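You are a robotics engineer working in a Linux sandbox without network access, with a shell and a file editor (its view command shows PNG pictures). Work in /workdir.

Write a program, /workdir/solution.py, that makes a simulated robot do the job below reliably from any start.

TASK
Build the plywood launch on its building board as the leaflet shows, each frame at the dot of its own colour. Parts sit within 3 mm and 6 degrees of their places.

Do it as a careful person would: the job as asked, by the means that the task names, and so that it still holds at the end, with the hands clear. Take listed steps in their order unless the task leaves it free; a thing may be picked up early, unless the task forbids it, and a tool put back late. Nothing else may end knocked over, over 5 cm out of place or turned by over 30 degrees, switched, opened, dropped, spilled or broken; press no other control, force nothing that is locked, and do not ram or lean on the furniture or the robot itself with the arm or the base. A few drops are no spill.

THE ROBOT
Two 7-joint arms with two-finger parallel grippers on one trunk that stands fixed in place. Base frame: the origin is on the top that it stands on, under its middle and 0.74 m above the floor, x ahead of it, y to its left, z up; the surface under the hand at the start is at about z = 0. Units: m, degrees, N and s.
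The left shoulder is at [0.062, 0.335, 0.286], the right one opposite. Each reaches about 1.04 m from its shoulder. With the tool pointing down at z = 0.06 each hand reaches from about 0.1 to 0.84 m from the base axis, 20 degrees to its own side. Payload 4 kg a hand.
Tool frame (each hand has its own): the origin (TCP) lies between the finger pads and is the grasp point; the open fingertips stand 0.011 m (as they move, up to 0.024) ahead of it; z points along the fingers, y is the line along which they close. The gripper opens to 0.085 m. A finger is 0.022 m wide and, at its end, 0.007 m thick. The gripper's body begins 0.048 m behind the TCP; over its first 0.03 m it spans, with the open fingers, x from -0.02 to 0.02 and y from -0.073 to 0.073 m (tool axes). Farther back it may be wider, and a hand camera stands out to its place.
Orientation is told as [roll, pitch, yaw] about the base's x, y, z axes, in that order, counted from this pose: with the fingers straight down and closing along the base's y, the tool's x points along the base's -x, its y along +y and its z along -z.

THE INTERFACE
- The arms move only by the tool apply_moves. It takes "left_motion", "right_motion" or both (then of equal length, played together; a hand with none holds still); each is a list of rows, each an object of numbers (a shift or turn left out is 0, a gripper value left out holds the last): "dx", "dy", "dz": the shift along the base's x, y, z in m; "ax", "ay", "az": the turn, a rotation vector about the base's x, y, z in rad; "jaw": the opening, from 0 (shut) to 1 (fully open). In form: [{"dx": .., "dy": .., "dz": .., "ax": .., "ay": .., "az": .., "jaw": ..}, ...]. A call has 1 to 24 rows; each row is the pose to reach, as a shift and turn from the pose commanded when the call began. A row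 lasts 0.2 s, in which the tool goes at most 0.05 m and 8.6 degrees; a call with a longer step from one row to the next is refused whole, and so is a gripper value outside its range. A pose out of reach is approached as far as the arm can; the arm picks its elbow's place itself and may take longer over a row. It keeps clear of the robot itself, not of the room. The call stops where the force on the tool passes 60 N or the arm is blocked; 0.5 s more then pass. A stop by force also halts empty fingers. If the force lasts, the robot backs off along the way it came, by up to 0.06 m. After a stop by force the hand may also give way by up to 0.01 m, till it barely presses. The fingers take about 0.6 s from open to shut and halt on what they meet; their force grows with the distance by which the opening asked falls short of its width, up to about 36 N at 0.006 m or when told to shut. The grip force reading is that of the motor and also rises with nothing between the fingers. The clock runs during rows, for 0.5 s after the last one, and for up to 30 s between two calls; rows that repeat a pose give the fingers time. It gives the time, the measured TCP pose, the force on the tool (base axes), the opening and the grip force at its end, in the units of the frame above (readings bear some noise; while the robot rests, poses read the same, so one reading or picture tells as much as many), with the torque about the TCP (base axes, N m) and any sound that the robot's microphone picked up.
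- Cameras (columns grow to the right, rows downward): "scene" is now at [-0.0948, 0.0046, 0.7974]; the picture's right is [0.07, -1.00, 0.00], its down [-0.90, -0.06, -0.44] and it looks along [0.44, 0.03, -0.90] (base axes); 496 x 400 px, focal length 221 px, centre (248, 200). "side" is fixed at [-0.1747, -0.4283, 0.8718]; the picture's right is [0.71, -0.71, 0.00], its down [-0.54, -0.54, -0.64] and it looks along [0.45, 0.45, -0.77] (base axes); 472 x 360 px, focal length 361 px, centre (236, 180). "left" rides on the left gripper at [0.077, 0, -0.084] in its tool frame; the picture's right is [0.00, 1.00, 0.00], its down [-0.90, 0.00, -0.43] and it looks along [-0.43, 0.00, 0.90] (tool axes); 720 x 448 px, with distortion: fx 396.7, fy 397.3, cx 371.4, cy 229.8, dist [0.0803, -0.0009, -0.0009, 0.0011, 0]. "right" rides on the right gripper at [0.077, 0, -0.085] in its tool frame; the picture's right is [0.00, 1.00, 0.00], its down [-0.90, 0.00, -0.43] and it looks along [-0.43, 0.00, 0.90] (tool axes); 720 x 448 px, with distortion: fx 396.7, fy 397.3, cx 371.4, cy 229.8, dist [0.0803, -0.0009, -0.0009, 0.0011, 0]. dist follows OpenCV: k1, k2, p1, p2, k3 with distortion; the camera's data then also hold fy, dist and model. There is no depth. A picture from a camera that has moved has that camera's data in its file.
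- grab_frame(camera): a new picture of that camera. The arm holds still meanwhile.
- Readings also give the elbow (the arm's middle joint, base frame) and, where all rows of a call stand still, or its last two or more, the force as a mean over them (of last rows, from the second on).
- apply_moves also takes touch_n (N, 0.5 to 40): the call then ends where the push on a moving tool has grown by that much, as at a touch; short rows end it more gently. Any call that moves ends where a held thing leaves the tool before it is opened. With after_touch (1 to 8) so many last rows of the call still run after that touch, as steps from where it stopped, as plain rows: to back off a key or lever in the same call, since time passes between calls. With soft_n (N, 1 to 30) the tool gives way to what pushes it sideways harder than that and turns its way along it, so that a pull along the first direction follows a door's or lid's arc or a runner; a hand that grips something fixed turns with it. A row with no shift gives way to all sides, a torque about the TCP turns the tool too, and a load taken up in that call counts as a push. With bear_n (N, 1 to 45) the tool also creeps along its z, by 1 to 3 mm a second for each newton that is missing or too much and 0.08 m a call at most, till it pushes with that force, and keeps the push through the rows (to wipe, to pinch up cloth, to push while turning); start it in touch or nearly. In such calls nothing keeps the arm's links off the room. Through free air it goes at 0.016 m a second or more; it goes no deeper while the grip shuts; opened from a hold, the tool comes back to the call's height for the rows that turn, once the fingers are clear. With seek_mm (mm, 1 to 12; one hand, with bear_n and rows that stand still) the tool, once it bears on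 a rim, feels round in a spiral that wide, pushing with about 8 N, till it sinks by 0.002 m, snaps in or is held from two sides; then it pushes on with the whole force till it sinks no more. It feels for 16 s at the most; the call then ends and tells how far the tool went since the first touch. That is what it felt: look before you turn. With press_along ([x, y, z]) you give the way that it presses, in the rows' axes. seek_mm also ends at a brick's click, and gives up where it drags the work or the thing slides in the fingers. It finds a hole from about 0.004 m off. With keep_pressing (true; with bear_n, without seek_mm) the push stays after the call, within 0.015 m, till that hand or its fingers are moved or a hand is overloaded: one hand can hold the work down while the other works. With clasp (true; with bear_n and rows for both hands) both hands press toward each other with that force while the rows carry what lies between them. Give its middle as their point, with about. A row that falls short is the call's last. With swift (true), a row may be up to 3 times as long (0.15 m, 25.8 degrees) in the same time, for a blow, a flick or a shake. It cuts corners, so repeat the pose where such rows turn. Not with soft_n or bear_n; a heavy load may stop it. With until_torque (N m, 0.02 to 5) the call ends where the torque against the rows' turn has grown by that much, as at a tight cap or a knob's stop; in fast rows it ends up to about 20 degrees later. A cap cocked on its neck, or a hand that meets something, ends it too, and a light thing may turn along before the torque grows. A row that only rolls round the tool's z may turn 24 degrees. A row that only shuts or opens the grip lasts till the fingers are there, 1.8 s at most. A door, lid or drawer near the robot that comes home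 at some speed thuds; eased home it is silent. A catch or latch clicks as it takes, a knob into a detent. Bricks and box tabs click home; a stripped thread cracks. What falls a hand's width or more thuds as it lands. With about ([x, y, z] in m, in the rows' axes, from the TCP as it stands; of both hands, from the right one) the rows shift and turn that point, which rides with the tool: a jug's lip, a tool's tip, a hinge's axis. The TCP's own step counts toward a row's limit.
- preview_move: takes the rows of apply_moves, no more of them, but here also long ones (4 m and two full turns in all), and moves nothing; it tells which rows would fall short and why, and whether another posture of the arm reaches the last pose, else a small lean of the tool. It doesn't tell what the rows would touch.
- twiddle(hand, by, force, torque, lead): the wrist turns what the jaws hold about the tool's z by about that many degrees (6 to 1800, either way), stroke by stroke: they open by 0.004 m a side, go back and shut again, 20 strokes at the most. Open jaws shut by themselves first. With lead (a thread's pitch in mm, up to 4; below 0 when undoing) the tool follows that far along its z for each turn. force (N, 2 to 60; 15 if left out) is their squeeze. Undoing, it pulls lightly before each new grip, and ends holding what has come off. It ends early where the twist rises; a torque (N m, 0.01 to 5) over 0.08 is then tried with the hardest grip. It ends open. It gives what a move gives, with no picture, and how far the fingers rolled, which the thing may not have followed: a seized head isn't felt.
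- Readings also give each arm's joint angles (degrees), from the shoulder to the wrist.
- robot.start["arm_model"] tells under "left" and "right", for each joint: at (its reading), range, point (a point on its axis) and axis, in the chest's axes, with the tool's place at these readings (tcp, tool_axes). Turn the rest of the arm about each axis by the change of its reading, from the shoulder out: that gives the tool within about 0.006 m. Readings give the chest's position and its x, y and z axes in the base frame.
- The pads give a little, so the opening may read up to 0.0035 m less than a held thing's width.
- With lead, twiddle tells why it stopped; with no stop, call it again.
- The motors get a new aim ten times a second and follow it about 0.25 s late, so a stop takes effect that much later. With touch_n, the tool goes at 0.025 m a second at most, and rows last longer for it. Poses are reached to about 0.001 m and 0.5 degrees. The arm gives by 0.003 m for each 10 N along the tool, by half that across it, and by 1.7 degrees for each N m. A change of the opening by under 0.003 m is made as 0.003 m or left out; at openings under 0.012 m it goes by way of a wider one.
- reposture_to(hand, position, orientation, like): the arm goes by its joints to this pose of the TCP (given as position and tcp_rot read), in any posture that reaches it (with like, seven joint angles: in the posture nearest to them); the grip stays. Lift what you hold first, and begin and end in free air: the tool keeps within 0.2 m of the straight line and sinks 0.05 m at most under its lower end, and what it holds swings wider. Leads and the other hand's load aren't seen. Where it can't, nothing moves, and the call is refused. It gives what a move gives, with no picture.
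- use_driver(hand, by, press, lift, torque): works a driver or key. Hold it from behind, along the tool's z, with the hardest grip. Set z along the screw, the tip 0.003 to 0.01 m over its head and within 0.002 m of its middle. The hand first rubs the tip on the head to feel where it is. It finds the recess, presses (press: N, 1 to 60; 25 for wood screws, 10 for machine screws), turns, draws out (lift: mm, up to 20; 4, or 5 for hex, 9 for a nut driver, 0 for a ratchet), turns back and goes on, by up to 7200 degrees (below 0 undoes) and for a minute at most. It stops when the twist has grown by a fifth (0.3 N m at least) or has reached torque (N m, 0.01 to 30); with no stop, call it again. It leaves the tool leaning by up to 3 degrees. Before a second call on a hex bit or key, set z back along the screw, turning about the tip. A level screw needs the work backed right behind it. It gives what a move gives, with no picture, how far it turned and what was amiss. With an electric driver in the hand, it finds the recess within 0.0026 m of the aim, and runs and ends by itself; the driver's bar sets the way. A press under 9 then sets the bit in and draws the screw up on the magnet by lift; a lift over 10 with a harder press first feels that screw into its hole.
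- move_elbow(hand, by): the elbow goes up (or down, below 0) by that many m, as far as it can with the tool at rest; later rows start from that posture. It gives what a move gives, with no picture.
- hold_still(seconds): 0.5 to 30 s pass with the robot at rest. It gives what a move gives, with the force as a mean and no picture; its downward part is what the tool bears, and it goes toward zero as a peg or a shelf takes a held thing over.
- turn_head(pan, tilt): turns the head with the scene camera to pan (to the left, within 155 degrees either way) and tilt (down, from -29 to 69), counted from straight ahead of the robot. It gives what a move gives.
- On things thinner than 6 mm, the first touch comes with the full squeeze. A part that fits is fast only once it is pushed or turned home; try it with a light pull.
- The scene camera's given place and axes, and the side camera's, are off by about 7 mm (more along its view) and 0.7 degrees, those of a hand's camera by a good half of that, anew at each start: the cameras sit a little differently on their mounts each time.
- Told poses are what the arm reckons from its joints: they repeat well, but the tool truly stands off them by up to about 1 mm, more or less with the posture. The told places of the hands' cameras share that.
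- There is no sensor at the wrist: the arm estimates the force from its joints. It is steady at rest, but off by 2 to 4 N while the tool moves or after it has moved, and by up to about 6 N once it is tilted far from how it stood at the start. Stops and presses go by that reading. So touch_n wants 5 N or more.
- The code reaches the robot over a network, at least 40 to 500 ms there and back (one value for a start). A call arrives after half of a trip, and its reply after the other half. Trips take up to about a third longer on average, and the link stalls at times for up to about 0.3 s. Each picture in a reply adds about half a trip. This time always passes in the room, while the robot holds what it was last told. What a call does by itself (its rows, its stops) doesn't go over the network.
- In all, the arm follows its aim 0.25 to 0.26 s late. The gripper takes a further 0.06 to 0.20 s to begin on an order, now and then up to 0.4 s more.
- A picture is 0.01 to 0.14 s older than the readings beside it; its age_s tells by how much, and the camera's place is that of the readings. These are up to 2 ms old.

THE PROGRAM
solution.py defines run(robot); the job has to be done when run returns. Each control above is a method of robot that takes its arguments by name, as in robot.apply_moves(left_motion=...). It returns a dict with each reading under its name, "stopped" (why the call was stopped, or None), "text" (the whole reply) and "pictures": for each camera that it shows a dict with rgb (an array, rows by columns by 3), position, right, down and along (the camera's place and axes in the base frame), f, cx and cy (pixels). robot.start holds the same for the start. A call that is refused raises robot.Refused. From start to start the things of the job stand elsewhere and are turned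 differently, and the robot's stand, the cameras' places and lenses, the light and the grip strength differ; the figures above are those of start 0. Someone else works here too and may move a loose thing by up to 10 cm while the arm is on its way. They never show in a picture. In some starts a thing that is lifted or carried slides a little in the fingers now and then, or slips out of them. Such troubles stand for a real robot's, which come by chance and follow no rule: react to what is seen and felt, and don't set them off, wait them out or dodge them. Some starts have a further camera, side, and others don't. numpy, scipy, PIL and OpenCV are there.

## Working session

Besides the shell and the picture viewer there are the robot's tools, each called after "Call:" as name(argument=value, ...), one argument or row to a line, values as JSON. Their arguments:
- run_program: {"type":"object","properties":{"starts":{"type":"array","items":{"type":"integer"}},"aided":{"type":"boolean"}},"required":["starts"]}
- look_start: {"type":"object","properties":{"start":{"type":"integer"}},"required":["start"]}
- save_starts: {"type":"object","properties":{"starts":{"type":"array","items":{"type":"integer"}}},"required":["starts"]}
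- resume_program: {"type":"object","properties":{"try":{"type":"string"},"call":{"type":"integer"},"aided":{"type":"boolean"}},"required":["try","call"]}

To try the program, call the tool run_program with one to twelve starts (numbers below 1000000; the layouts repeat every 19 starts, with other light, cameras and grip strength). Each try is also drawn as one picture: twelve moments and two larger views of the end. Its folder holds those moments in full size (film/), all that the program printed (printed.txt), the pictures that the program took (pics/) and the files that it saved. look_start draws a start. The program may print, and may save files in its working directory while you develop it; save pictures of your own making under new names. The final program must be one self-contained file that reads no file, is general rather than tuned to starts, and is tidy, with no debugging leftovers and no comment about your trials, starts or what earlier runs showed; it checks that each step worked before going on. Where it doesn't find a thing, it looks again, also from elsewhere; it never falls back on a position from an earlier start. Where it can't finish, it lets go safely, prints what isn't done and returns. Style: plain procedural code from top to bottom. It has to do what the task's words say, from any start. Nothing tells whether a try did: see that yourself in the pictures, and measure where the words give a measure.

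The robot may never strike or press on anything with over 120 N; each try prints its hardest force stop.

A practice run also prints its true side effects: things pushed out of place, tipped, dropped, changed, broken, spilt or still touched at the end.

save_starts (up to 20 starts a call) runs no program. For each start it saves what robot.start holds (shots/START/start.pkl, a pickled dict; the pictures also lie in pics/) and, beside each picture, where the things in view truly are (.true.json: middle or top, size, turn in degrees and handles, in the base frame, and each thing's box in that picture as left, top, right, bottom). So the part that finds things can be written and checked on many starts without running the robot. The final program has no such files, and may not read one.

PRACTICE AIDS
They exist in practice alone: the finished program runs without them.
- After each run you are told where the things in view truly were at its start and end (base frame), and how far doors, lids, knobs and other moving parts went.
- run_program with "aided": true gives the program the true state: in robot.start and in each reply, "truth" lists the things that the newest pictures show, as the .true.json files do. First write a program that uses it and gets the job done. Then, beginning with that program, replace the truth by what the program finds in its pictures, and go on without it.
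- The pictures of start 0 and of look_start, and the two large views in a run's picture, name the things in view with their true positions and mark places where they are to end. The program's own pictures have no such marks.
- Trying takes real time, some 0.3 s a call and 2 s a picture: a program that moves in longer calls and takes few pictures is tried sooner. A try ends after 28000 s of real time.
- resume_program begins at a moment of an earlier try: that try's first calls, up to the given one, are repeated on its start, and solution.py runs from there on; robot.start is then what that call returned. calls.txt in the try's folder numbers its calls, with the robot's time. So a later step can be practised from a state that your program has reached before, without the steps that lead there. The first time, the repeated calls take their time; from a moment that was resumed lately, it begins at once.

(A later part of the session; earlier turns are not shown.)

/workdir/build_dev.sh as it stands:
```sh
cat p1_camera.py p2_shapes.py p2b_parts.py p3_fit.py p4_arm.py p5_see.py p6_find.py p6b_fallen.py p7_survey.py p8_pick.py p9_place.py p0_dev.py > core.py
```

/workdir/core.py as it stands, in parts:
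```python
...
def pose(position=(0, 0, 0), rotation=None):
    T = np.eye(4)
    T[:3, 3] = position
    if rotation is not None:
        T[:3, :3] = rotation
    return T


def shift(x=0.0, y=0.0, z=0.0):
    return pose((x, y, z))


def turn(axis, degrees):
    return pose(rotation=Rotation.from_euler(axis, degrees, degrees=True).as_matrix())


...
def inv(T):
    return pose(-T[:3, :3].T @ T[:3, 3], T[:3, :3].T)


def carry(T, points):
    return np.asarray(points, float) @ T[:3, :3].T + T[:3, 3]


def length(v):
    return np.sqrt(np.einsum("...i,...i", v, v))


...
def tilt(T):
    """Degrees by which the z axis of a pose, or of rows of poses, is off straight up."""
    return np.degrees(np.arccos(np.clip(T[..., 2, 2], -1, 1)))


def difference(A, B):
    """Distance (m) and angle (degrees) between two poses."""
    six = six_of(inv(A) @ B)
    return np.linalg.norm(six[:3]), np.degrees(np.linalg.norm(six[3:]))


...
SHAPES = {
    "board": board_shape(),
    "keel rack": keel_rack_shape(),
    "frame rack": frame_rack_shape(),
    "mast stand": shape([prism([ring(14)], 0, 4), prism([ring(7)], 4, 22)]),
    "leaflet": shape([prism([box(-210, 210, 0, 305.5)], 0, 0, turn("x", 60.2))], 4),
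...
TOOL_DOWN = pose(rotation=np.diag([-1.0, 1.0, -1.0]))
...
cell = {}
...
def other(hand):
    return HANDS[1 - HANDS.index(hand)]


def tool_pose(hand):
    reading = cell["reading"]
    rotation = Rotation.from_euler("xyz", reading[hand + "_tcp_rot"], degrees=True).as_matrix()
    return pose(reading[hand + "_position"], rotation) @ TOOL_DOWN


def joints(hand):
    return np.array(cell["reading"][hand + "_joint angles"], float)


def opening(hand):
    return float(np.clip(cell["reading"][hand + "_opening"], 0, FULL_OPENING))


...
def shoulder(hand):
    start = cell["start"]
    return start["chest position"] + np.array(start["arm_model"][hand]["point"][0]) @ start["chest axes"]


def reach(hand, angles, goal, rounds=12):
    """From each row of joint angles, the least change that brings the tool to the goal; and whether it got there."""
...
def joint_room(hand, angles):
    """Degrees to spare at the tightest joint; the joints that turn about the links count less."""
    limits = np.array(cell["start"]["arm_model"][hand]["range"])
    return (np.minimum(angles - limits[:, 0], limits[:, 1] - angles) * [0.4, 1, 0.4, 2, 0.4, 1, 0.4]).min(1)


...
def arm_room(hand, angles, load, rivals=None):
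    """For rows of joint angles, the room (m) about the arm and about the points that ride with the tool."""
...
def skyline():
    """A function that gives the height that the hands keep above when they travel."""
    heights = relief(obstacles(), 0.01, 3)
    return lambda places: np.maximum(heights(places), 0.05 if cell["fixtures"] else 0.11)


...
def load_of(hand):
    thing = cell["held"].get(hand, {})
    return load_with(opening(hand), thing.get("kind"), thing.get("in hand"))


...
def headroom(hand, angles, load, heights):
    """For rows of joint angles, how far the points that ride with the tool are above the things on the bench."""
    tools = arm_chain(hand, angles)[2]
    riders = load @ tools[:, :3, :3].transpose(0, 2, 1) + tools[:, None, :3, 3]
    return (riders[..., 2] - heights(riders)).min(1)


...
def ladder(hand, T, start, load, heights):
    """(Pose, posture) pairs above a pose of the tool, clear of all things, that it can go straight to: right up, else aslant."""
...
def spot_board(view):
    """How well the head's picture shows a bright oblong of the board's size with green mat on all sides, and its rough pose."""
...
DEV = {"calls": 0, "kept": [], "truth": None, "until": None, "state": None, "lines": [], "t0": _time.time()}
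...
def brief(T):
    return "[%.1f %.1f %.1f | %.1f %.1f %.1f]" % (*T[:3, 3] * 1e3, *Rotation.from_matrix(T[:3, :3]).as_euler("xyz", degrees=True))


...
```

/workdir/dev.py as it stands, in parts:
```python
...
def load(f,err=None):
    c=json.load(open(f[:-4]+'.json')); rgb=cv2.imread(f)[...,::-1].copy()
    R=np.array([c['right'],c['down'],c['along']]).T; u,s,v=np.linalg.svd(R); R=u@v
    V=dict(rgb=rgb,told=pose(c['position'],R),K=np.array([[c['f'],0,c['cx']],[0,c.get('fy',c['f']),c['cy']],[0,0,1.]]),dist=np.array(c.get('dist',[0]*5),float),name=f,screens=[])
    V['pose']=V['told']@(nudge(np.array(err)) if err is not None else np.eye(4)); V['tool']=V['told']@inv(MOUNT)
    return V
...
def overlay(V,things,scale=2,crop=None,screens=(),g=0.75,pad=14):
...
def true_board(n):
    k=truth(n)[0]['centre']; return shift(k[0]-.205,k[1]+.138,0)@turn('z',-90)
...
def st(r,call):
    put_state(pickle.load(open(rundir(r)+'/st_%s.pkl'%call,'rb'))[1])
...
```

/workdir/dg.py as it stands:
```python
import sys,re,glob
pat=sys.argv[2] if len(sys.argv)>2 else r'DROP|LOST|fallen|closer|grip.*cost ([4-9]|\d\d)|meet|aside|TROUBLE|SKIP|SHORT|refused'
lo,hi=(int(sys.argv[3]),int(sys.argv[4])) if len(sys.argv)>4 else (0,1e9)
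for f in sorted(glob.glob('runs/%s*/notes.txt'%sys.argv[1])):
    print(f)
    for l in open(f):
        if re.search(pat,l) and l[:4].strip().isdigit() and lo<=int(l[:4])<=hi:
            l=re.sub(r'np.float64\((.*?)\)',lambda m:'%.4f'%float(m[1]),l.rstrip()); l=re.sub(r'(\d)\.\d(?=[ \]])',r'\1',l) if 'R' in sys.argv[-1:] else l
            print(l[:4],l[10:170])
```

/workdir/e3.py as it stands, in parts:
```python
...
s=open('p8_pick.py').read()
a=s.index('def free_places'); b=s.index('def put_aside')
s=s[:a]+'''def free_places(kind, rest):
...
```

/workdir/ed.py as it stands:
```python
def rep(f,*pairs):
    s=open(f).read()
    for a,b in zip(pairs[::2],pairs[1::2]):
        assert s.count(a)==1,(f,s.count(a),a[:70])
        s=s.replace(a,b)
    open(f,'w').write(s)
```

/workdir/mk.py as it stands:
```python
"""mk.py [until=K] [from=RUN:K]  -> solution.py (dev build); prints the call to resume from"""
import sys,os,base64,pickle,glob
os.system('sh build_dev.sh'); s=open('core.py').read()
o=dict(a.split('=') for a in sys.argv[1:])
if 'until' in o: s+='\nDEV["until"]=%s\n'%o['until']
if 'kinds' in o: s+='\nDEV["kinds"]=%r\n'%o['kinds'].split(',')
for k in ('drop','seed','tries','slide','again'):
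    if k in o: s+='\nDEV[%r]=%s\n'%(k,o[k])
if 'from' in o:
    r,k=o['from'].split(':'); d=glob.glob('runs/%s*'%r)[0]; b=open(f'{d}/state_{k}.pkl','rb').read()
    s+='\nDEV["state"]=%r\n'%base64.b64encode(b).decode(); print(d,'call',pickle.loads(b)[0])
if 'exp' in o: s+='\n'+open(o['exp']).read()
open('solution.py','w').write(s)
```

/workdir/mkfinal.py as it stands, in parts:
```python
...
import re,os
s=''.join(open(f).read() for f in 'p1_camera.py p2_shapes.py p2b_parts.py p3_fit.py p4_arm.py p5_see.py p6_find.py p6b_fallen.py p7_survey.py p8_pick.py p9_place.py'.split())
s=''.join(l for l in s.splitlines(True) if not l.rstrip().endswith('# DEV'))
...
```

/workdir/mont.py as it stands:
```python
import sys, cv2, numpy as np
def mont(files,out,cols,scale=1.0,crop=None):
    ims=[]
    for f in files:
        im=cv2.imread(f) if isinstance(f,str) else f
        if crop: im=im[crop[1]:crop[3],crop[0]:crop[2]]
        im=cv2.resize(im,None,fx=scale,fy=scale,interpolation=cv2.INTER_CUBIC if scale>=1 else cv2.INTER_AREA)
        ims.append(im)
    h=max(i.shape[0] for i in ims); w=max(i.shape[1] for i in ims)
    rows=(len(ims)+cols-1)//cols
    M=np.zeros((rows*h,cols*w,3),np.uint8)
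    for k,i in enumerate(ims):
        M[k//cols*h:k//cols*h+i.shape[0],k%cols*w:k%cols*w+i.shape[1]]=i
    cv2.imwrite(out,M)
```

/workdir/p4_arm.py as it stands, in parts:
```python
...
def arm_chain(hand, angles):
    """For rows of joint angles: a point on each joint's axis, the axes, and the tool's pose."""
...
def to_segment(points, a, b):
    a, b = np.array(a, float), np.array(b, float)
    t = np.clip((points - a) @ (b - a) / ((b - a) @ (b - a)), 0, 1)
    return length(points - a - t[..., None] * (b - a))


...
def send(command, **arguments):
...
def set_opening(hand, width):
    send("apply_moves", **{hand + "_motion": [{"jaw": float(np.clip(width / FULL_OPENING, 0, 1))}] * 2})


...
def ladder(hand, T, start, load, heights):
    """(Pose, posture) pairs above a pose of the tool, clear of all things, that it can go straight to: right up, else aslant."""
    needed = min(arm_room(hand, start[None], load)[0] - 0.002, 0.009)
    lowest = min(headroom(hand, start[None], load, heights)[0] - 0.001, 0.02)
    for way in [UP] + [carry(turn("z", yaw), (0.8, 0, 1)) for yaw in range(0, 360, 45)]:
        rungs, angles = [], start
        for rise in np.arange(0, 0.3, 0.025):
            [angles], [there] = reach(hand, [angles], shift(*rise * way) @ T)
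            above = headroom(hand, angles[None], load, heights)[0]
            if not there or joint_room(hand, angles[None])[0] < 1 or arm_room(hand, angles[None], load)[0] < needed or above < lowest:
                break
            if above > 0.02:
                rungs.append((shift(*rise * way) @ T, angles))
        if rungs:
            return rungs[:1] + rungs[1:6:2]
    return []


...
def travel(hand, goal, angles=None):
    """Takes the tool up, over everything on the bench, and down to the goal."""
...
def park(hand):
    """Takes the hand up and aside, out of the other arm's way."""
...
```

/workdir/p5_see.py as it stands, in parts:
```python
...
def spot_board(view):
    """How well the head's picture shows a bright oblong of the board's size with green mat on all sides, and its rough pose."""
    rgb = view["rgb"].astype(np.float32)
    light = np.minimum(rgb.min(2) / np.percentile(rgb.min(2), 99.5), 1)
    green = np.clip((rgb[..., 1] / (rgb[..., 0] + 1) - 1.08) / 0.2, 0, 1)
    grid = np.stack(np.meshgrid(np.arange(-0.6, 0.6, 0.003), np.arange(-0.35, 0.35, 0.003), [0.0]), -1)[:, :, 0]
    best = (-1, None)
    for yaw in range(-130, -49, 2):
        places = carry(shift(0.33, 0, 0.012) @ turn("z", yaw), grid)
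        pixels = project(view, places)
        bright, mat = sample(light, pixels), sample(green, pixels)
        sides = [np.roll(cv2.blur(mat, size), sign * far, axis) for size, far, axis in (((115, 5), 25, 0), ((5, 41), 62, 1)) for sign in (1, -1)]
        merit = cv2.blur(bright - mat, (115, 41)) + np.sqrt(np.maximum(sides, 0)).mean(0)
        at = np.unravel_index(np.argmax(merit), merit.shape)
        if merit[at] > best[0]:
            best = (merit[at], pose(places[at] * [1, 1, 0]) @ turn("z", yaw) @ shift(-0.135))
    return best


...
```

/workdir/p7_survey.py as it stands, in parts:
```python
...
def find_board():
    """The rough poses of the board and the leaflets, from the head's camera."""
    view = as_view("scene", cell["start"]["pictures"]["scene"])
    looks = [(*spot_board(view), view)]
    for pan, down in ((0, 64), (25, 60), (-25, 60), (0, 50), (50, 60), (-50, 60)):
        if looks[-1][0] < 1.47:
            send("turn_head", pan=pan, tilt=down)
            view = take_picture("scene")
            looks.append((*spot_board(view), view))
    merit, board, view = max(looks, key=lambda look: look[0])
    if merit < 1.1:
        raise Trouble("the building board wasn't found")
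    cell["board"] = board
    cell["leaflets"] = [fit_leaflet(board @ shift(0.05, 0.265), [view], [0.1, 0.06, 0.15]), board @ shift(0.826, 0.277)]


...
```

```bash
cd /workdir && cat dev.py | head -120; ls runs/021_start77 runs/021_start77/pics; cat runs/021_start77/calls.txt
```

```text
import json,glob,os
from core import *
from mont import mont
MOUNT=pose((0.077,0,-0.0845),np.array([[0,1,0],[-0.90183,0,-0.43209],[-0.43209,0,0.90183]]).T)
def load(f,err=None):
    c=json.load(open(f[:-4]+'.json')); rgb=cv2.imread(f)[...,::-1].copy()
    R=np.array([c['right'],c['down'],c['along']]).T; u,s,v=np.linalg.svd(R); R=u@v
    V=dict(rgb=rgb,told=pose(c['position'],R),K=np.array([[c['f'],0,c['cx']],[0,c.get('fy',c['f']),c['cy']],[0,0,1.]]),dist=np.array(c.get('dist',[0]*5),float),name=f,screens=[])
    V['pose']=V['told']@(nudge(np.array(err)) if err is not None else np.eye(4)); V['tool']=V['told']@inv(MOUNT)
    return V
def ortho(V,T,xr,yr,res=0.25,grid=10,label=True):
    """picture of plane z=0 of pose T; x to the right, y up; mm"""
    xs=np.arange(xr[0],xr[1],res)+res/2; ys=np.arange(yr[1],yr[0],-res)-res/2
    X,Y=np.meshgrid(xs,ys); P=carry(T,np.stack([X,Y,0*X],-1)*MM); px=project(V,P)
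    im=cv2.remap(V['rgb'],px.astype(np.float32),None,cv2.INTER_CUBIC)[...,::-1].copy()
    if grid:
        ov=im.copy()
        for x in np.arange(np.ceil(xr[0]/grid)*grid,xr[1],grid):
            u=int(round((x-xr[0])/res)); cv2.line(ov,(u,0),(u,im.shape[0]),(255,255,0),1)
        for y in np.arange(np.ceil(yr[0]/grid)*grid,yr[1],grid):
            v=int(round((yr[1]-y)/res)); cv2.line(ov,(0,v),(im.shape[1],v),(255,255,0),1)
        im=cv2.addWeighted(im,.7,ov,.3,0)
        st=grid*max(1,int(np.ceil(36*res/grid)))
        for x in np.arange(np.ceil(xr[0]/st)*st,xr[1],st): cv2.putText(im,'%g'%x,(int((x-xr[0])/res)+1,12),0,.38,(0,255,255),1)
        for y in np.arange(np.ceil(yr[0]/st)*st,yr[1],st): cv2.putText(im,'%g'%y,(1,int((yr[1]-y)/res)-2),0,.38,(0,255,255),1)
    return im
E4R=np.array([-0.0030068,-0.001136,0.00665,0.0059288,0.0014829,-0.0000937])  # start 0 right camera
def R4(n): return load(f'runs/004_start0/pics/{n:03d}_right.png',E4R)
def vstack(ims):
    w=max(i.shape[1] for i in ims); return np.vstack([np.pad(i,((0,4),(0,w-i.shape[1]),(0,0))) for i in ims])
def hstack(ims):
    h=max(i.shape[0] for i in ims); return np.hstack([np.pad(i,((0,h-i.shape[0]),(0,4),(0,0))) for i in ims])
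def bright(im,g=0.6): return (255*(im/255.)**g).astype(np.uint8)
B0=shift(0.2395,0.2058,-0.0003)@turn('z',-89.93)
def overlay(V,things,scale=2,crop=None,screens=(),g=0.75,pad=14):
    im=cv2.resize(bright(V['rgb'][...,::-1],g),None,fx=scale,fy=scale,interpolation=cv2.INTER_CUBIC); allp=[]
    for m,T in things:
        seen,px,ac=edges_in_view(V,m,T,[t for t in list(things)+list(screens) if t[1] is not T]); allp.append(px)
        for p in (px+.5)*scale-.5: cv2.circle(im,(int(round(p[0]*16)),int(round(p[1]*16))),int(10),(255,0,255),-1,cv2.LINE_AA,4)
    if crop=='auto':
        a=np.concatenate(allp); crop=(*np.maximum(a.min(0)-pad,0),*(a.max(0)+pad)) if len(a) else None
    if crop: im=im[int(crop[1]*scale):int(crop[3]*scale),int(crop[0]*scale):int(crop[2]*scale)]
    return im
def fit_dims(builder,par,obs,groups=None,gs=(.002,.002,.0005,.002,.002,.02),vs=(.0002,)*3+(.0005,)*3,ps=1.0,reaches=(3,3,2,2,1.3,1,1,.8),show=True):
    """builder(**par)->shape; obs=[(view,T,group)]; returns par, poses"""
    names=list(par); p0=np.array([par[k] for k in names],float); G=1+max(o[2] for o in obs); n=len(names)
    x=np.zeros(n+6*G+6*len(obs)); sp=np.r_[[ps]*n,np.tile(gs,G),np.tile(vs,len(obs))]
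    offs=np.arange(-7,7.01,.25)
    def P(i,x): return obs[i][1]@nudge(x[n+6*obs[i][2]:][:6])@nudge(x[n+6*G+6*i:][:6])
    for reach in reaches:
        pp=p0+x[:n]+1.234e-4; M=builder(**dict(zip(names,pp))); Md=[builder(**dict(zip(names,pp+1e-5*e))) for e in np.eye(n)]
        J=[];F=[];W=[]
        for i,(V,T,g) in enumerate(obs):
            seen,px,ac=edges_in_view(V,M,P(i,x),[])
            if not len(seen): continue
            st=cv2.GaussianBlur(edge_strength(V,px,ac,offs),(7,1),1.3)
            peak=(st[:,1:-1]>=st[:,:-2])&(st[:,1:-1]>st[:,2:]); b=1+np.argmax(peak*np.sqrt(st[:,1:-1])*np.exp(-.5*(offs[1:-1]/reach)**2),1)
            a_,b_,c_=[st[np.arange(len(b)),b+k] for k in(-1,0,1)]
            F.append(offs[b]+.25*np.clip((a_-c_)/np.minimum(2*(a_-2*b_+c_),-1e-6),-.5,.5)); W.append(peak.any(1)*b_**2/(b_**2+16))
            j=np.zeros((len(seen),len(x)))
            for k in range(n):
                if len(Md[k]['points'])==len(M['points']): j[:,k]=((project(V,carry(P(i,x),Md[k]['points'][seen]))-px)*ac).sum(1)/1e-5
            for k in list(range(n+6*g,n+6*g+6))+list(range(n+6*G+6*i,n+6*G+6*i+6)):
                d=np.zeros(len(x)); d[k]=1e-6; j[:,k]=((project(V,carry(P(i,x+d),M['points'][seen]))-px)*ac).sum(1)/1e-6
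            J.append(j)
        J=np.concatenate(J);F=np.concatenate(F);W=np.concatenate(W); s=np.zeros(len(x))
        for _ in range(8):
            w=W/(1+((F-J@s)/(.6*reach))**2); H=J.T@(J*w[:,None])+np.diag(sp**-2.); s=np.linalg.solve(H,J.T@(w*F)-x/sp**2)
        x=x+s
    sd=np.sqrt(np.diag(np.linalg.inv(H)))
    out=dict(zip(names,p0+x[:n]))
    if show:
        print(' '.join('%s=%.2f(%.2f)'%(k,out[k],sd[i]) for i,k in enumerate(names)),'| inl %.2f'%np.mean((abs(F-J@s)<1)&(W>.3)))
        print(' groups',[np.round(x[n+6*g:][:6]*1e3,1).tolist() for g in range(G)])
    return out,[P(i,x) for i in range(len(obs))]
E4L=np.array([-0.00067, 0.00087, -0.0066, -0.00041, -0.00243, 0.00033])
def L4(n): return load(f'runs/004_start0/pics/{n:03d}_left.png',E4L)
import pickle
class Fake:
    class Refused(Exception): pass
    def __init__(s,n):
        s.start=pickle.load(open(f'shots/{n}/start.pkl','rb')); s.r=dict(s.start); s.log=[]
    def reposture_to(s,hand,position,orientation,like):
        s.log.append((hand,'repost',np.round(position,3).tolist(),np.round(orientation).tolist(),np.round(like).tolist()))
        s.r=dict(s.r); s.r[hand+'_position']=position; s.r[hand+'_tcp_rot']=orientation; s.r[hand+'_joint angles']=like; return s.r
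    def apply_moves(s,**k):
        hand=[h for h in HANDS if h+'_motion' in k][0]; row=k[hand+'_motion'][-1]; T=tool_pose(hand); s.r=dict(s.r)
        g=lambda a:[row.get(c,0) for c in a]
        T=pose(T[:3,3]+g(('dx','dy','dz')),Rotation.from_rotvec(g(('ax','ay','az'))).as_matrix()@T[:3,:3])
        s.r[hand+'_joint angles']=reach(hand,[joints(hand)],T)[0][0].tolist(); s.r[hand+'_position']=T[:3,3].tolist()
        s.r[hand+'_tcp_rot']=Rotation.from_matrix(T[:3,:3]@TOOL_DOWN[:3,:3]).as_euler('xyz',degrees=True).tolist()
        if 'jaw' in row: s.r[hand+'_opening']=row['jaw']*.085
        s.log.append((hand,'move',np.round(T[:3,3],3).tolist())); return s.r
def truth(n):
    return json.load(open(f'shots/{n%19}/pics/000_scene.true.json'))['things']
def true_board(n):
    k=truth(n)[0]['centre']; return shift(k[0]-.205,k[1]+.138,0)@turn('z',-90)
def fake(n):
    F=Fake(n); cell.update(mat={},robot=F,start=F.start,reading=F.r,board=true_board(n),mount={},held={},things=[],fixtures=[],parked={},leaflets=[true_board(n)@shift(.082,.287),true_board(n)@shift(.826,.277)]); return F
DATA={1:'007',3:'007',8:'007',24:'008',29:'008',31:'008',32:'008',33:'008',36:'008',37:'008'}
KIND={'plywood keel':'keel','ballast saddle':'saddle','deck stringer':'stringer','wheelhouse roof':'roof','ship funnel':'funnel'}
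def true_things(n):
    out=[]
    for t in truth(n):
        k=KIND.get(t['name'],t['name'].replace(' dot','')); out.append((k,shift(t['centre'][0],t['centre'][1],t['foot_top_z'][0])@turn('z',t['yaw'])))
    return out
LEAF={1:(58.3,284.3,.2),3:(67.7,269.4,3.1),24:(66.6,279.5,.3),8:(75,279.4,0),29:(12.3,286.8,-.2),31:(104.3,282.4,-1.1),32:(75.3,278.4,-.1),33:(81.5,279.2,-.5),36:(67.6,249.7,.4),37:(74.2,278.7,.3)}
def data(n):
    f=f'cache/{n}.pkl'; F=fake(n%19)
    if not os.path.exists(f):
        os.makedirs('cache',exist_ok=True)
        B,log=pickle.load(open(f'runs/{DATA[n]}_start{n}/log.pkl','rb')); cell['board']=B; log=log[:10]
        for h,ids in (('left',[1,0,2] if n<19 else [2,0,1]),('right',[6,5,7] if n<19 else [7,5,6])):
            cell['board']=calibrate(h,[log[i] for i in ids])
        cell['leaflets']=[cell['board']@shift(LEAF[n][0]*MM,LEAF[n][1]*MM)@turn('z',LEAF[n][2]),cell['board']@shift(.826,.277)]
        for V in log:
            V['pose']=V['told']@cell['mount'][V['camera']]; V.pop('slopes',None); cell['reading']=V['reading']; V['screens']=[(hand_shape(V['opening']),V['tool'])]; V['blocked']=blocked_pixels(V)
        pickle.dump((cell['board'],cell['mount'],log),open(f,'wb'))
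    cell['board'],cell['mount'],log=pickle.load(open(f,'rb'))
    return log
runs/021_start77:
calls.txt
film
film.png
kept.pkl
notes.txt
pics
printed.txt
solution.py
st_2.pkl
st_3.pkl
state_end.pkl

runs/021_start77/pics:
000_left.json
000_left.png
000_right.json
000_right.png
000_scene.json
000_scene.png
000_side.json
000_side.png
1 8.6 s reposture_to
2 9.6 s apply_moves
3 11.2 s apply_moves
```

View /workdir/runs/021_start77/film.png

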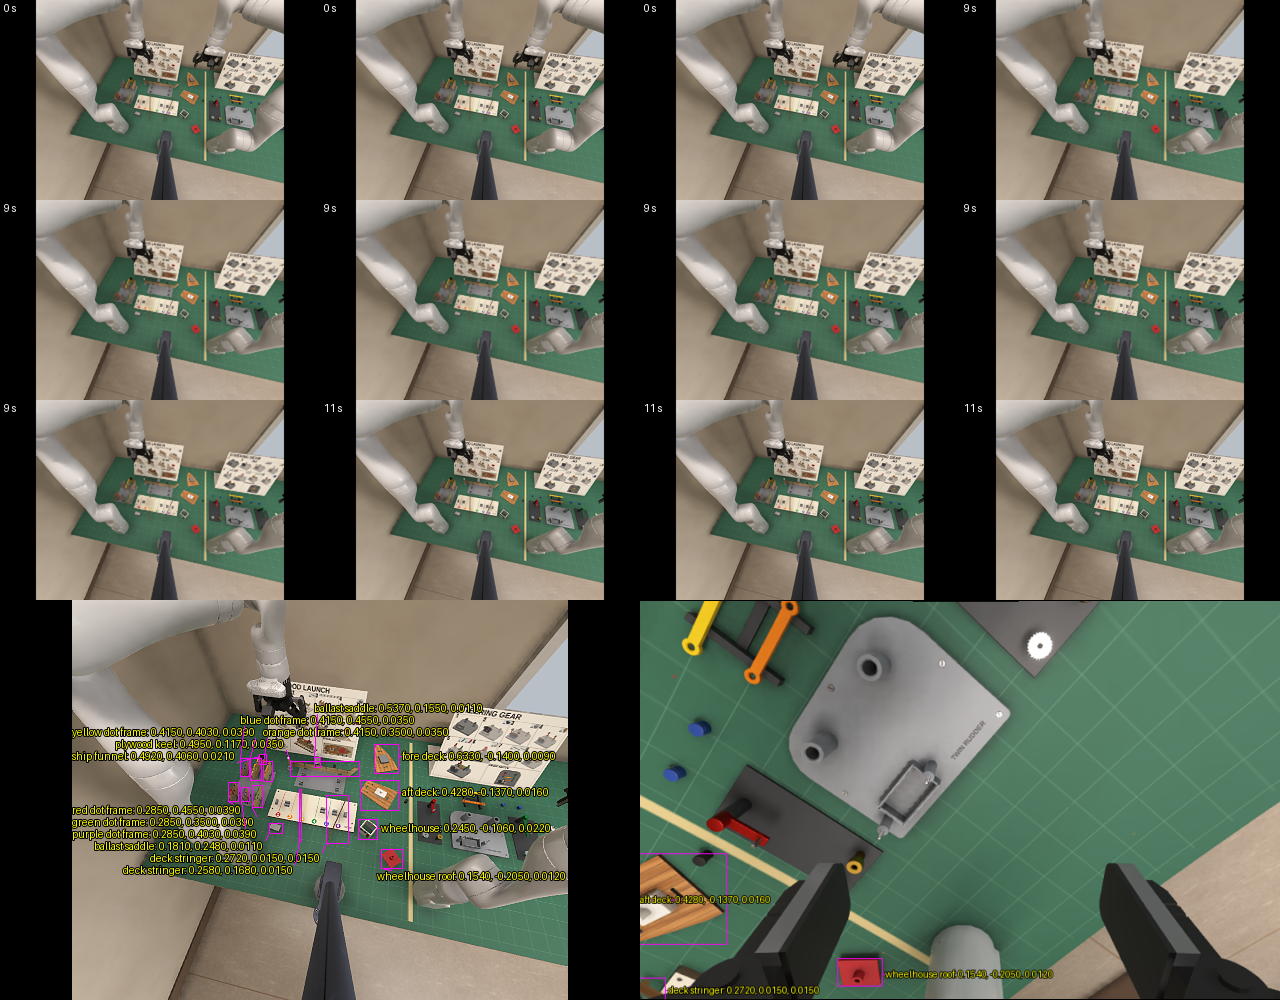

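```bash
cd /workdir && sed -n 120,200p dev.py | grep -n -A12 -E 'def (st|lost|kept|kshow|pshow)' | cut -c1-220 | head -70; python3 - <<'E'
from dev import *
st('021_start77','3')
print(brief(cell['board']),[brief(inv(cell['board'])@L) for L in cell['leaflets']])
print(shoulder('left'),carry(inv(cell['board']),shoulder('left')),joints('left'))
E
```

```text
4:def kept(r):
5-    d=rundir(r); n,K=pickle.load(open(d+'/kept.pkl','rb')); fs=sorted(glob.glob(d+'/pics/*.png'),key=lambda f:int(os.path.basename(f).split('_')[0]))[-n:]
6-    for k in K:
7-        V=k['view']; k['file']=fs[k['n']-1]; V['screens']=[(hand_shape(w,10 if h==V['camera'] else 15),T) for h,(w,T) in k['hands'].items()]
8-    return K
9-def kview(k):
10-    V=k['view']
11-    if 'rgb' not in V: V['rgb']=cv2.imread(k['file'])[...,::-1].copy()
12-    return V
13:def kshow(k,scale=2,pad=25,plain=False,last=1,size=None):
14-    V=kview(k); th=[(SHAPES[a],T) for a,T in k['things']]
15-    px=np.concatenate([project(V,carry(T,m['points'])) for m,T in th[-last:]]); h,w=V['rgb'].shape[:2]
16-    crop=(max(px[:,0].min()-pad,0),max(px[:,1].min()-pad,0),min(px[:,0].max()+pad,w),min(px[:,1].max()+pad,h))
17-    if size: scale=size/max(crop[2]-crop[0],crop[3]-crop[1])
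18-    im=overlay(V,[] if plain else th,scale,crop).copy(); cv2.putText(im,'%d %s'%(k['call'],k['name']),(2,12),0,.42,(0,255,255),1); return im
19-def grid(ims,cols,f='view/a.png'): cv2.imwrite(f,vstack([hstack(ims[i:i+cols]) for i in range(0,len(ims),cols)]))
20-def obs_of(K,names,most=8):
21-    ks=[k for k in K if k['name'] in names]; groups={}
22-    for k in ks: groups.setdefault((os.path.dirname(k['file']),k['call']),[]).append(k)
23-    gs=list(groups.values()); gs=[gs[i] for i in np.unique(np.linspace(0,len(gs)-1,most).astype(int))]; obs=[]
24-    for g,kk in enumerate(gs):
25-        for k in kk:
--
30:def st(r,call):
31-    put_state(pickle.load(open(rundir(r)+'/st_%s.pkl'%call,'rb'))[1])
32-def picfiles(d):
33-    n=pickle.load(open(d+'/kept.pkl','rb'))[0]; return sorted(glob.glob(d+'/pics/*.png'),key=lambda f:int(os.path.basename(f).split('_')[0]))[-n:]
34:def lost(f):
35-    k,s,views,tr,middle,reach_,T=pickle.load(open(f,'rb')); put_state(s); fs=picfiles(os.path.dirname(f)); DEV['truth']=tr
36-    for V in views:
37-        V['screens']=[(hand_shape(V['opening']),V['tool'])]; V['rgb']=cv2.imread(fs[V['n']-1])[...,::-1].copy(); V['blocked']=np.unpackbits(V['blocked']).reshape(V['rgb'].shape[:2])
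38-    return cell['things'][k],views,middle,reach_,T
39:def pshow(V,kind,T,size=250,pad=25,others=()):
40-    m=SHAPES[kind]; px=project(V,carry(T,m['points'])); h,w=V['rgb'].shape[:2]; c=(px.min(0)+px.max(0))/2; r=min(np.ptp(px,axis=0).max()/2+pad,220)
41-    c=np.clip(c,r,[w-r,h-r]); return overlay(V,[(m,T)],size/2/r,(c[0]-r,c[1]-r,c[0]+r,c[1]+r),screens=others)
[616.0 -381.0 0.0 | 0.0 0.0 -90.0] ['[34.8 230.6 0.0 | 0.0 0.0 -3.0]', '[826.0 277.0 0.0 | 0.0 0.0 0.0]']
[0.059868 0.330024 0.1575  ] [-0.711024 -0.556132  0.1575  ] [-21.5   9.1 -44.3  91.9   6.4  81.6 156.6]
```

```bash
cd /workdir && ls shots | tr '\n' ' '; ls -d runs/*/ | wc -l; cat > t17.py <<'E'
from dev import *
import sys,time
fs=sorted(glob.glob('shots/*/pics/000_scene.png'),key=lambda f:int(f.split('/')[1]))
seen={int(f.split('/')[1]) for f in fs}
for f in sorted(glob.glob('runs/*/pics/000_scene.png')):
    n=int(f.split('/')[1].split('start')[1])
    if n not in seen: seen.add(n); fs.append(f)
out=[]
for f in fs:
    n=int(f.split('/')[1].split('start')[-1]); V=load(f); m,T=spot_board(V); d=difference(T,true_board(n))
    out.append('%d:%.2f%s'%(n,m,'' if d[0]<.03 else '(BAD %.2f)'%d[0]))
print(' '.join(out))
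E
OMP_NUM_THREADS=1 python3 t17.py; python3 -c "
from dev import *
V=load('runs/021_start77/pics/000_scene.png'); m,T=spot_board(V)
cv2.imwrite('view/a.png',overlay(V,[(SHAPES['board'],T)],2,g=1))"
```

```text
0 1 10 11 12 13 14 15 16 17 18 2 3 4 5 6 7 8 9 49
0:1.82 1:1.81 2:1.75 3:1.80 4:1.84 5:1.79 6:1.85 7:1.91 8:1.79 9:1.89 10:1.93 11:1.87 12:1.84 13:1.77 14:1.87 15:1.73 16:1.74(BAD 0.73) 17:1.84 18:1.75 24:1.79 29:1.89 31:1.86 32:1.81 33:1.90 36:1.77 37:1.58 40:1.80 41:1.88 42:1.87 44:1.88 45:1.83 47:1.81 57:1.81 58:1.79(BAD 0.72) 59:1.86 60:1.69 62:1.80 63:1.80 76:1.82 77:1.81(BAD 0.71) 78:1.83 79:1.78 81:1.78 82:1.85
```

View /workdir/view/a.png

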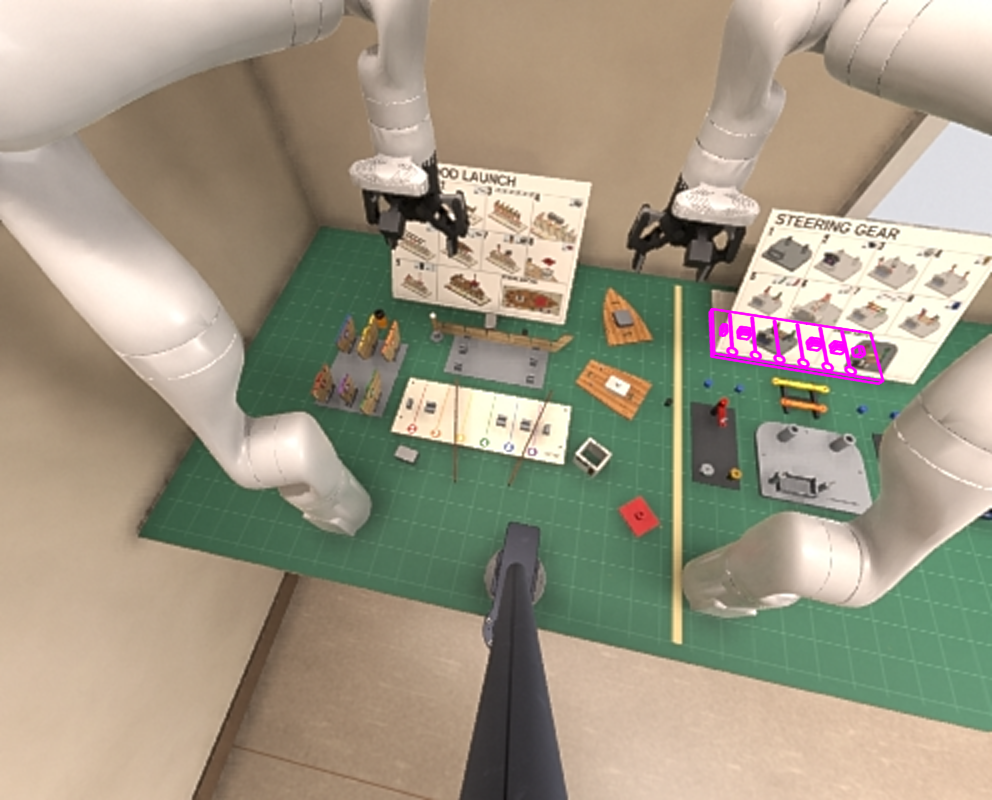

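```bash
cd /workdir && python3 - <<'E'
from ed import rep
rep('p5_see.py','''    grid = np.stack(np.meshgrid(np.arange(-0.6, 0.6, 0.003), np.arange(-0.35, 0.35, 0.003), [0.0]), -1)[:, :, 0]
''','''    grid = np.stack(np.meshgrid(np.arange(-0.7, 0.7, 0.003), np.arange(-0.4, 0.4, 0.003), [0.0]), -1)[:, :, 0]
''','''        merit = cv2.blur(bright - mat, (115, 41)) + np.sqrt(np.maximum(sides, 0)).mean(0)
        at = np.unravel_index(np.argmax(merit), merit.shape)
        if merit[at] > best[0]:
            best = (merit[at], pose(places[at] * [1, 1, 0]) @ turn("z", yaw) @ shift(-0.135))
''','''        sides = np.sqrt(np.maximum(sides, 0))
        merit = (cv2.blur(bright - mat, (115, 41)) + 0.7 * sides.mean(0) + 0.3 * sides.min(0))[28:-28, 65:-65]
        at = np.unravel_index(np.argmax(merit), merit.shape)
        if merit[at] > best[0]:
            best = (merit[at], pose(places[28:, 65:][at] * [1, 1, 0]) @ turn("z", yaw) @ shift(-0.135))
            DEV["merit"] = (merit, places[28:-28, 65:-65])  # DEV
''')
rep('t17.py',"    out.append('%d:%.2f%s'%(n,m,","    M,P=DEV['merit']; far=length(P-carry(true_board(n),(.135,0,0)))>.15\n    out.append('%d:%.2f/%.2f%s'%(n,m,M[far].max(),")
E
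sh build_dev.sh; OMP_NUM_THREADS=1 python3 t17.py; python3 dg.py 021_start78 '.' 2225 2253 R | cut -c1-170 | uniq | tail -12;  python3 dg.py 021_start81 '.' 1085 1100 R | cut -c1-170 | head -8; python3 dg.py 021_start81 '.' 1596 1700 R | grep -E 'refus|meet|TROUBLE' | cut -c1-230 | head -14
```

```text
0:1.82/1.09 1:1.79/1.16 2:1.74/1.11 3:1.79/1.11 4:1.83/1.12 5:1.79/1.10 6:1.84/1.13 7:1.90/1.07 8:1.77/1.13 9:1.88/1.18 10:1.92/1.26 11:1.86/1.19 12:1.83/1.18 13:1.77/1.11 14:1.86/1.18 15:1.72/1.09 16:1.73/1.17 17:1.83/1.08 18:1.71/1.04 24:1.78/1.11 29:1.88/1.19 31:1.87/1.16 32:1.79/1.14 33:1.89/1.18 36:1.77/1.10 37:1.54/1.00 40:1.80/1.11 41:1.87/1.15 42:1.86/1.14 44:1.87/1.00 45:1.83/1.03 47:1.80/1.07 57:1.81/1.02 58:1.69/1.13 59:1.84/1.18 60:1.68/1.12 62:1.80/1.12 63:1.78/1.08 76:1.81/1.04 77:1.76/1.20 78:1.83/1.12 79:1.77/1.09 81:1.77/1.09 82:1.84/1.05
runs/021_start78/notes.txt
2243 fallen mast 0.51 [103 62 7 | 82 -16 -86]
2243 dump 62
2253 TROUBLE the left hand has no room to rise
2253 SKIP mast
2253 TROUBLE the left hand has no room to rise
2253 {'stringer': [0.226, 0.004, 0.015], 'keel': [0.306, 0.004, 0.062], 'red frame': [0.004, 0.07, 0.069], 'orange frame': [0.004, 0.085, 0.062], 'yellow frame': [0.
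runs/021_start81/notes.txt
1093 closer stringer True 0.97 [125 77 1 | -90 0 -1] true-est [7 -0 -1 | 0]
1093 dump 28
1093 shove stringer right [2 93 23 | -0 -0 80] [11. -2.  0.]
1097   touched None [0 -0 -0 | 0 0 -0] [0.1, -1.8, 1]
1098   slid None [0 0 -0 | 0 0 -0] [1.5, 2.0, 2]
1100 TROUBLE the stringer lay badly and was pushed along
1100 TROUBLE the right hand has no room to rise
1597 TROUBLE the funnel slipped out of the fingers
1639 meet 0 [0 0 43 | 0 0 -150] 0.024 [247 147 104 | 1 -26 156] [ 29.  60.   3.  83. -78.  69. 138.] [-11.   6.   1. 116. -31.  58. 126.]
1642 refusal it found no way there; nothing moved
1642 refused left [  62.    6.   12.  126.   -2.   49. -145.] [ 30.  52.   4.  83. -76.  71. 130.]
1644 refusal it found no way there; nothing moved
1644 refused left [  63.   -1.   11.  116.    0.   65. -147.] [ 29.  60.   3.  83. -78.  69. 138.]
1645 refusal it found no way there; nothing moved
1645 refused left [  62.   -1.   10.  116.    0.   65. -147.] [ 30.  47.   5.  82. -74.  73. 124.]
1647 refusal it found no way there; nothing moved
1647 refused left [  62.   -4.   10.  105.    1.   79. -148.] [ 29.  60.   3.  83. -78.  69. 138.]
1648 refusal it found no way there; nothing moved
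1648 refused left [  61.   -4.    9.  105.    1.   79. -148.] [ 30.  47.   5.  82. -74.  73. 124.]
1648 TROUBLE the left arm has no way that the robot takes
1688 meet 0 [0 0 43 | 0 0 -150] 0.024 [247 147 104 | 1 -26 156] [ 29.  60.   3.  83. -78.  69. 138.] [-11.   6.   1. 116. -31.  58. 126.]
```

```bash
cd /workdir && sed -i 's/if merit < 1.1:/if merit < 1.3:/' p7_survey.py && sh build_dev.sh && python3 - <<'E'
from dev import *
import re,collections
st('021_start81','1648'); print(cell['start']['arm_model']['left']['range'])
seen=[]
for f in sorted(glob.glob('runs/0[12]*/notes.txt')):
    L=open(f).read().split('\n'); prev=None
    for i,l in enumerate(L):
        if ' refused ' in l and '[' in l:
            a,b=[np.array([float(x) for x in s.split()]) for s in re.findall(r'\[(.*?)\]',l)]
            if any(abs(a-x).max()<25 and abs(b-y).max()<25 for x,y in seen): continue
            seen.append((a,b)); print(f[5:16],l.split()[0],l.split()[3],a.astype(int),(b-a).astype(int),L[i-1].split('refusal')[-1][:40])
E
```

```text
[[-175.0, 175.0], [-126.0, 126.0], [-175.0, 175.0], [2.0, 145.0], [-175.0, 175.0], [-117.0, 117.0], [-175.0, 175.0]]
015_start2/ 915 left [ 36   3 -20 132 -12   9  16] [-24  14 -17 -21 -15  57 100]  914 1640 aside mast [150.0 -120.0 -0.0 
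018_start62 185 left [  32   40   -6  119 -114   39 -102] [ 18 -27   6  -9 114  18 232]  180  574 shut 0.004 22.0 [1.5, -0.6, 1.
018_start62 190 left [  29   21   -9  112  -80   36 -146] [ 21  -1   9   5  80   6 276]  188  587 refused left [  29.   30.  -10
018_start63 96 left [ 39   2 -13 106  30  25 -64] [35 30 14  9 49 -3 63]   92  302 meet 0.3 [-13.0 0.0 46.0 | 0.0
018_start63 100 left [ 42   0 -10  79  15  51 -47] [ 30  29   8  35  56 -27  56]   98  315 refused left [ 42.  -0. -10.  
019_start63 140 right [  24   29  -12  134 -114   35 -107] [ 42  -7  12 -43 114  32 131]  it found no way there; nothing moved
021_start78 196 left [  32   12   47  123  -49   44 -155] [-39  34 -97 -43  53  59 291]  it found no way there; nothing moved
021_start78 198 left [  39  -13   17  129  -32   64 -105] [-45  69 -63 -42  43  24 243]  it found no way there; nothing moved
021_start78 203 left [  37  -18   12  104  -29   89 -123] [-43  74 -58 -17  40  -1 261]  it found no way there; nothing moved
021_start78 396 left [38 37 -1 93  1 49 23] [ -10  -13   -8   39 -126  -27 -125]  it found no way there; nothing moved
021_start78 399 left [37 28 -2 83  1 68 23] [ -22  -10  -23   45  -99  -55 -154]  it found no way there; nothing moved
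021_start78 401 left [ -7  12   4 115 -73  61 -49] [ 35  12 -13  17 -52 -39 -53]  it found no way there; nothing moved
021_start78 1623 left [-112    5  -92  121    3   57  -33] [113  42  90 -20 -56   8 165]  it found no way there; nothing moved
021_start78 1627 left [-123   16 -117  107   12   79  -48] [124  23 115  -8 -63  -7 172]  it found no way there; nothing moved
021_start78 1631 left [-118    8 -110   66    6  115  -40] [119  36 108  34 -58 -48 169]  it found no way there; nothing moved
021_start79 133 left [  48   39   12  125 -130   46 -109] [-10 -25 -20 -31  67   1  74]  it found no way there; nothing moved
021_start79 211 right [ 45  40  10  95 -62  54  16] [ -48  -10  -22   37  -44  -24 -118]  it found no way there; nothing moved
021_start79 215 right [ 48  26  15  70 -48  80 -16] [-51   4 -27  62 -58 -50 -86]  it found no way there; nothing moved
021_start79 219 right [ 45  30  15  35 -50 103 -38] [-50  -4 -30  96 -46 -75 -74]  it found no way there; nothing moved
021_start79 220 right [ 44  30  14  34 -49 103 -38] [-36  -1 -14  75  49 -61  76]  it found no way there; nothing moved
021_start79 1731 left [ 41  29  -7  98 -72  54 -85] [ 13  -2   7   5  72  -4 121]  it found no way there; nothing moved
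021_start79 1737 left [  42   20   -5   81  -59   65 -112] [ 12   7   5  22  59 -15 148]  it found no way there; nothing moved
021_start81 113 left [ 54  25   1 122   3  21  25] [ -62  -24   -2  -18  -67   49 -135]  it found no way there; nothing moved
021_start81 1642 left [  62    6   12  126   -2   49 -145] [-32  46  -8 -43 -74  22 275]  it found no way there; nothing moved
021_start81 1647 left [  62   -4   10  105    1   79 -148] [-33  64  -7 -22 -79 -10 286]  it found no way there; nothing moved
021_start81 1691 left [  4  16   3 112   0  53 -91] [ 25  44   0 -29 -78  16 229]  it found no way there; nothing moved
021_start81 1697 left [  5   7   4  94   0  81 -91] [ 24  53  -1 -11 -78 -12 229]  it found no way there; nothing moved
```

```bash
cd /workdir && python3 - <<'E'
from dev import *
for r,c,h in(('021_start78','2253','left'),('021_start81','1100','right'),('021_start81','3556','right')):
    st(r,c); T=tool_pose(h); q=joints(h); load=load_of(h); H=skyline()
    print(r,h,brief(inv(cell['board'])@T@TOOL_DOWN),q,opening(h),list(cell['held']),'jr',joint_room(h,q[None]),'room',arm_room(h,q[None],load),'head',headroom(h,q[None],load,H), 'rungs',len(ladder(h,T,q,load,H)))
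    for rise in (0,.025,.05,.075,.1):
        [a],[ok]=reach(h,[q],shift(z=rise)@T); print('   ',ok,np.round(a),np.round([joint_room(h,a[None])[0],arm_room(h,a[None],load)[0]*1e3,headroom(h,a[None],load,H)[0]*1e3],1))
    o=other(h); print('  other',brief(inv(cell['board'])@tool_pose(o)@TOOL_DOWN),joints(o))
E
```

```text
021_start78 left [92.9 77.8 132.8 | -0.2 -4.9 -149.7] [ 42.4  28.7   0.4 104.1   1.9  51.8  16.6] 0.085 [] jr [53.04] room [0.14209883] head [-0.01123302] rungs 0
    True [ 42.  29.   0. 104.   2.  52.  17.] [ 53.  142.4 -12.8]
    True [ 42.  26.   0. 102.   2.  56.  17.] [ 53.  167.4  12.2]
    True [ 42.  24.   0. 100.   2.  60.  17.] [ 53.  192.4  37.2]
    True [42. 22.  0. 98.  2. 64. 17.] [ 52.6 217.3  62.1]
    True [42. 21.  0. 95.  2. 69. 17.] [ 48.4 232.   87. ]
  other [755.2 -18.1 299.4 | 0.2 0.1 -139.8] [-50.2   5.7   2.2 102.    0.   72.3   2.4]
021_start81 right [11.7 91.2 82.6 | 0.2 0.1 80.1] [ 48.2  39.4  -1.1  94.7   0.7  45.8 120.5] 0.0 [] jr [21.8] room [0.09295386] head [-0.00899637] rungs 0
    True [ 48.  39.  -1.  95.   1.  46. 120.] [ 21.8  92.6 -15.3]
    True [ 48.  37.  -1.  94.   1.  49. 121.] [ 21.8 117.6   9.7]
    True [ 48.  35.  -1.  92.   1.  53. 121.] [ 21.8 142.6  34.7]
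    True [ 48.  33.  -1.  90.   1.  57. 121.] [ 21.8 165.1  59.6]
    True [ 48.  31.  -1.  88.   1.  61. 121.] [ 21.8 165.2  84.6]
  other [-280.1 39.2 300.3 | 0.1 -0.1 -89.8] [  3.9  -4.1   5.1 111.8   0.2  72.3   0.8]
021_start81 right [137.5 44.6 123.4 | -0.0 -4.9 150.1] [  63.8   22.5   30.5  121.7  -22.8   36.3 -137.5] 0.085 [] jr [15.] room [0.1324724] head [-0.00851585] rungs 0
    True [  64.   22.   31.  122.  -23.   36. -138.] [ 15.  132.9 -14.1]
    True [  66.   19.   33.  120.  -19.   41. -141.] [ 13.7 157.9  10.9]
    True [  68.   17.   35.  118.  -16.   45. -144.] [ 12.6 182.9  41.9]
    True [  71.   14.   37.  115.  -14.   50. -146.] [ 11.6 194.   66.8]
    True [  73.   12.   39.  112.  -12.   54. -148.] [ 10.7 196.1  85.9]
  other [-280.2 39.3 299.9 | 0.1 0.0 -89.8] [  3.1  -4.1   4.3 111.9   0.2  72.2   1. ]
```

```bash
cd /workdir && python3 - <<'E'
from ed import rep
rep('p4_arm.py','''    needed = min(arm_room(hand, start[None], load)[0] - 0.002, 0.009)
''','''    [start], _ = reach(hand, [start], T)
    needed = min(arm_room(hand, start[None], load)[0] - 0.002, 0.009)
''')
E
cat > x2.py <<'E'
def go(hand, q, like=True):
    T = arm_chain(hand, np.array([q], float))[2][0]
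    rotation = Rotation.from_matrix(T[:3, :3] @ TOOL_DOWN[:3, :3]).as_euler("xyz", degrees=True)
    try:
        t = cell["reading"]["t"]
        send("reposture_to", hand=hand, position=T[:3, 3].tolist(), orientation=rotation.tolist(), **({"like": [float(a) for a in q]} if like else {}))
        return "ok%.0fs(%d)" % (cell["reading"]["t"] - t, abs(joints(hand) - q).max())
    except Blocked as e:
        return "NO"


def experiment():
    for hand, a, d in (("left", [41, 29, -7, 98, -72, 54, -85], [13, -2, 7, 5, 72, -4, 121]),
                       ("left", [48, 39, 12, 125, -130, 46, -109], [-10, -25, -20, -31, 67, 1, 74]),
                       ("left", [54, 25, 1, 122, 3, 21, 25], [-62, -24, -2, -18, -67, 49, -135]),
                       ("left", [4, 16, 3, 112, 0, 53, -91], [25, 44, 0, -29, -78, 16, 229]),
                       ("right", [45, 40, 10, 95, -62, 54, 16], [-48, -10, -22, 37, -44, -24, -118])):
        a, d = np.array(a, float), np.array(d, float)
        park(other(hand))
        set_opening(hand, 0.004)
        tcp = arm_chain(hand, np.linspace(a, a + d, 30))[2]
        out = ["dev %.3f sink %.3f tilt %s" % (to_segment(tcp[:, :3, 3], tcp[0, :3, 3], tcp[-1, :3, 3]).max(), min(tcp[[0, -1], 2, 3]) - tcp[:, 2, 3].min(), np.round(180 - tilt(tcp[::7])))]
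        for n in (1, 2, 4):
            try:
                if abs(joints(hand) - a).max() > 8:
                    travel(hand, arm_chain(hand, a[None])[2][0], a)
            except Blocked as e:
                out.append("cannot start")
                break
            out.append("| at %d:" % abs(joints(hand) - a).max())
            for k in range(1, n + 1):
                out.append(go(hand, a + d * k / n))
                if out[-1] == "NO":
                    break
            if out[-1] != "NO":
                break
        print(*out)
E
python3 mk.py exp=x2.py
```

```text
(no output)
```

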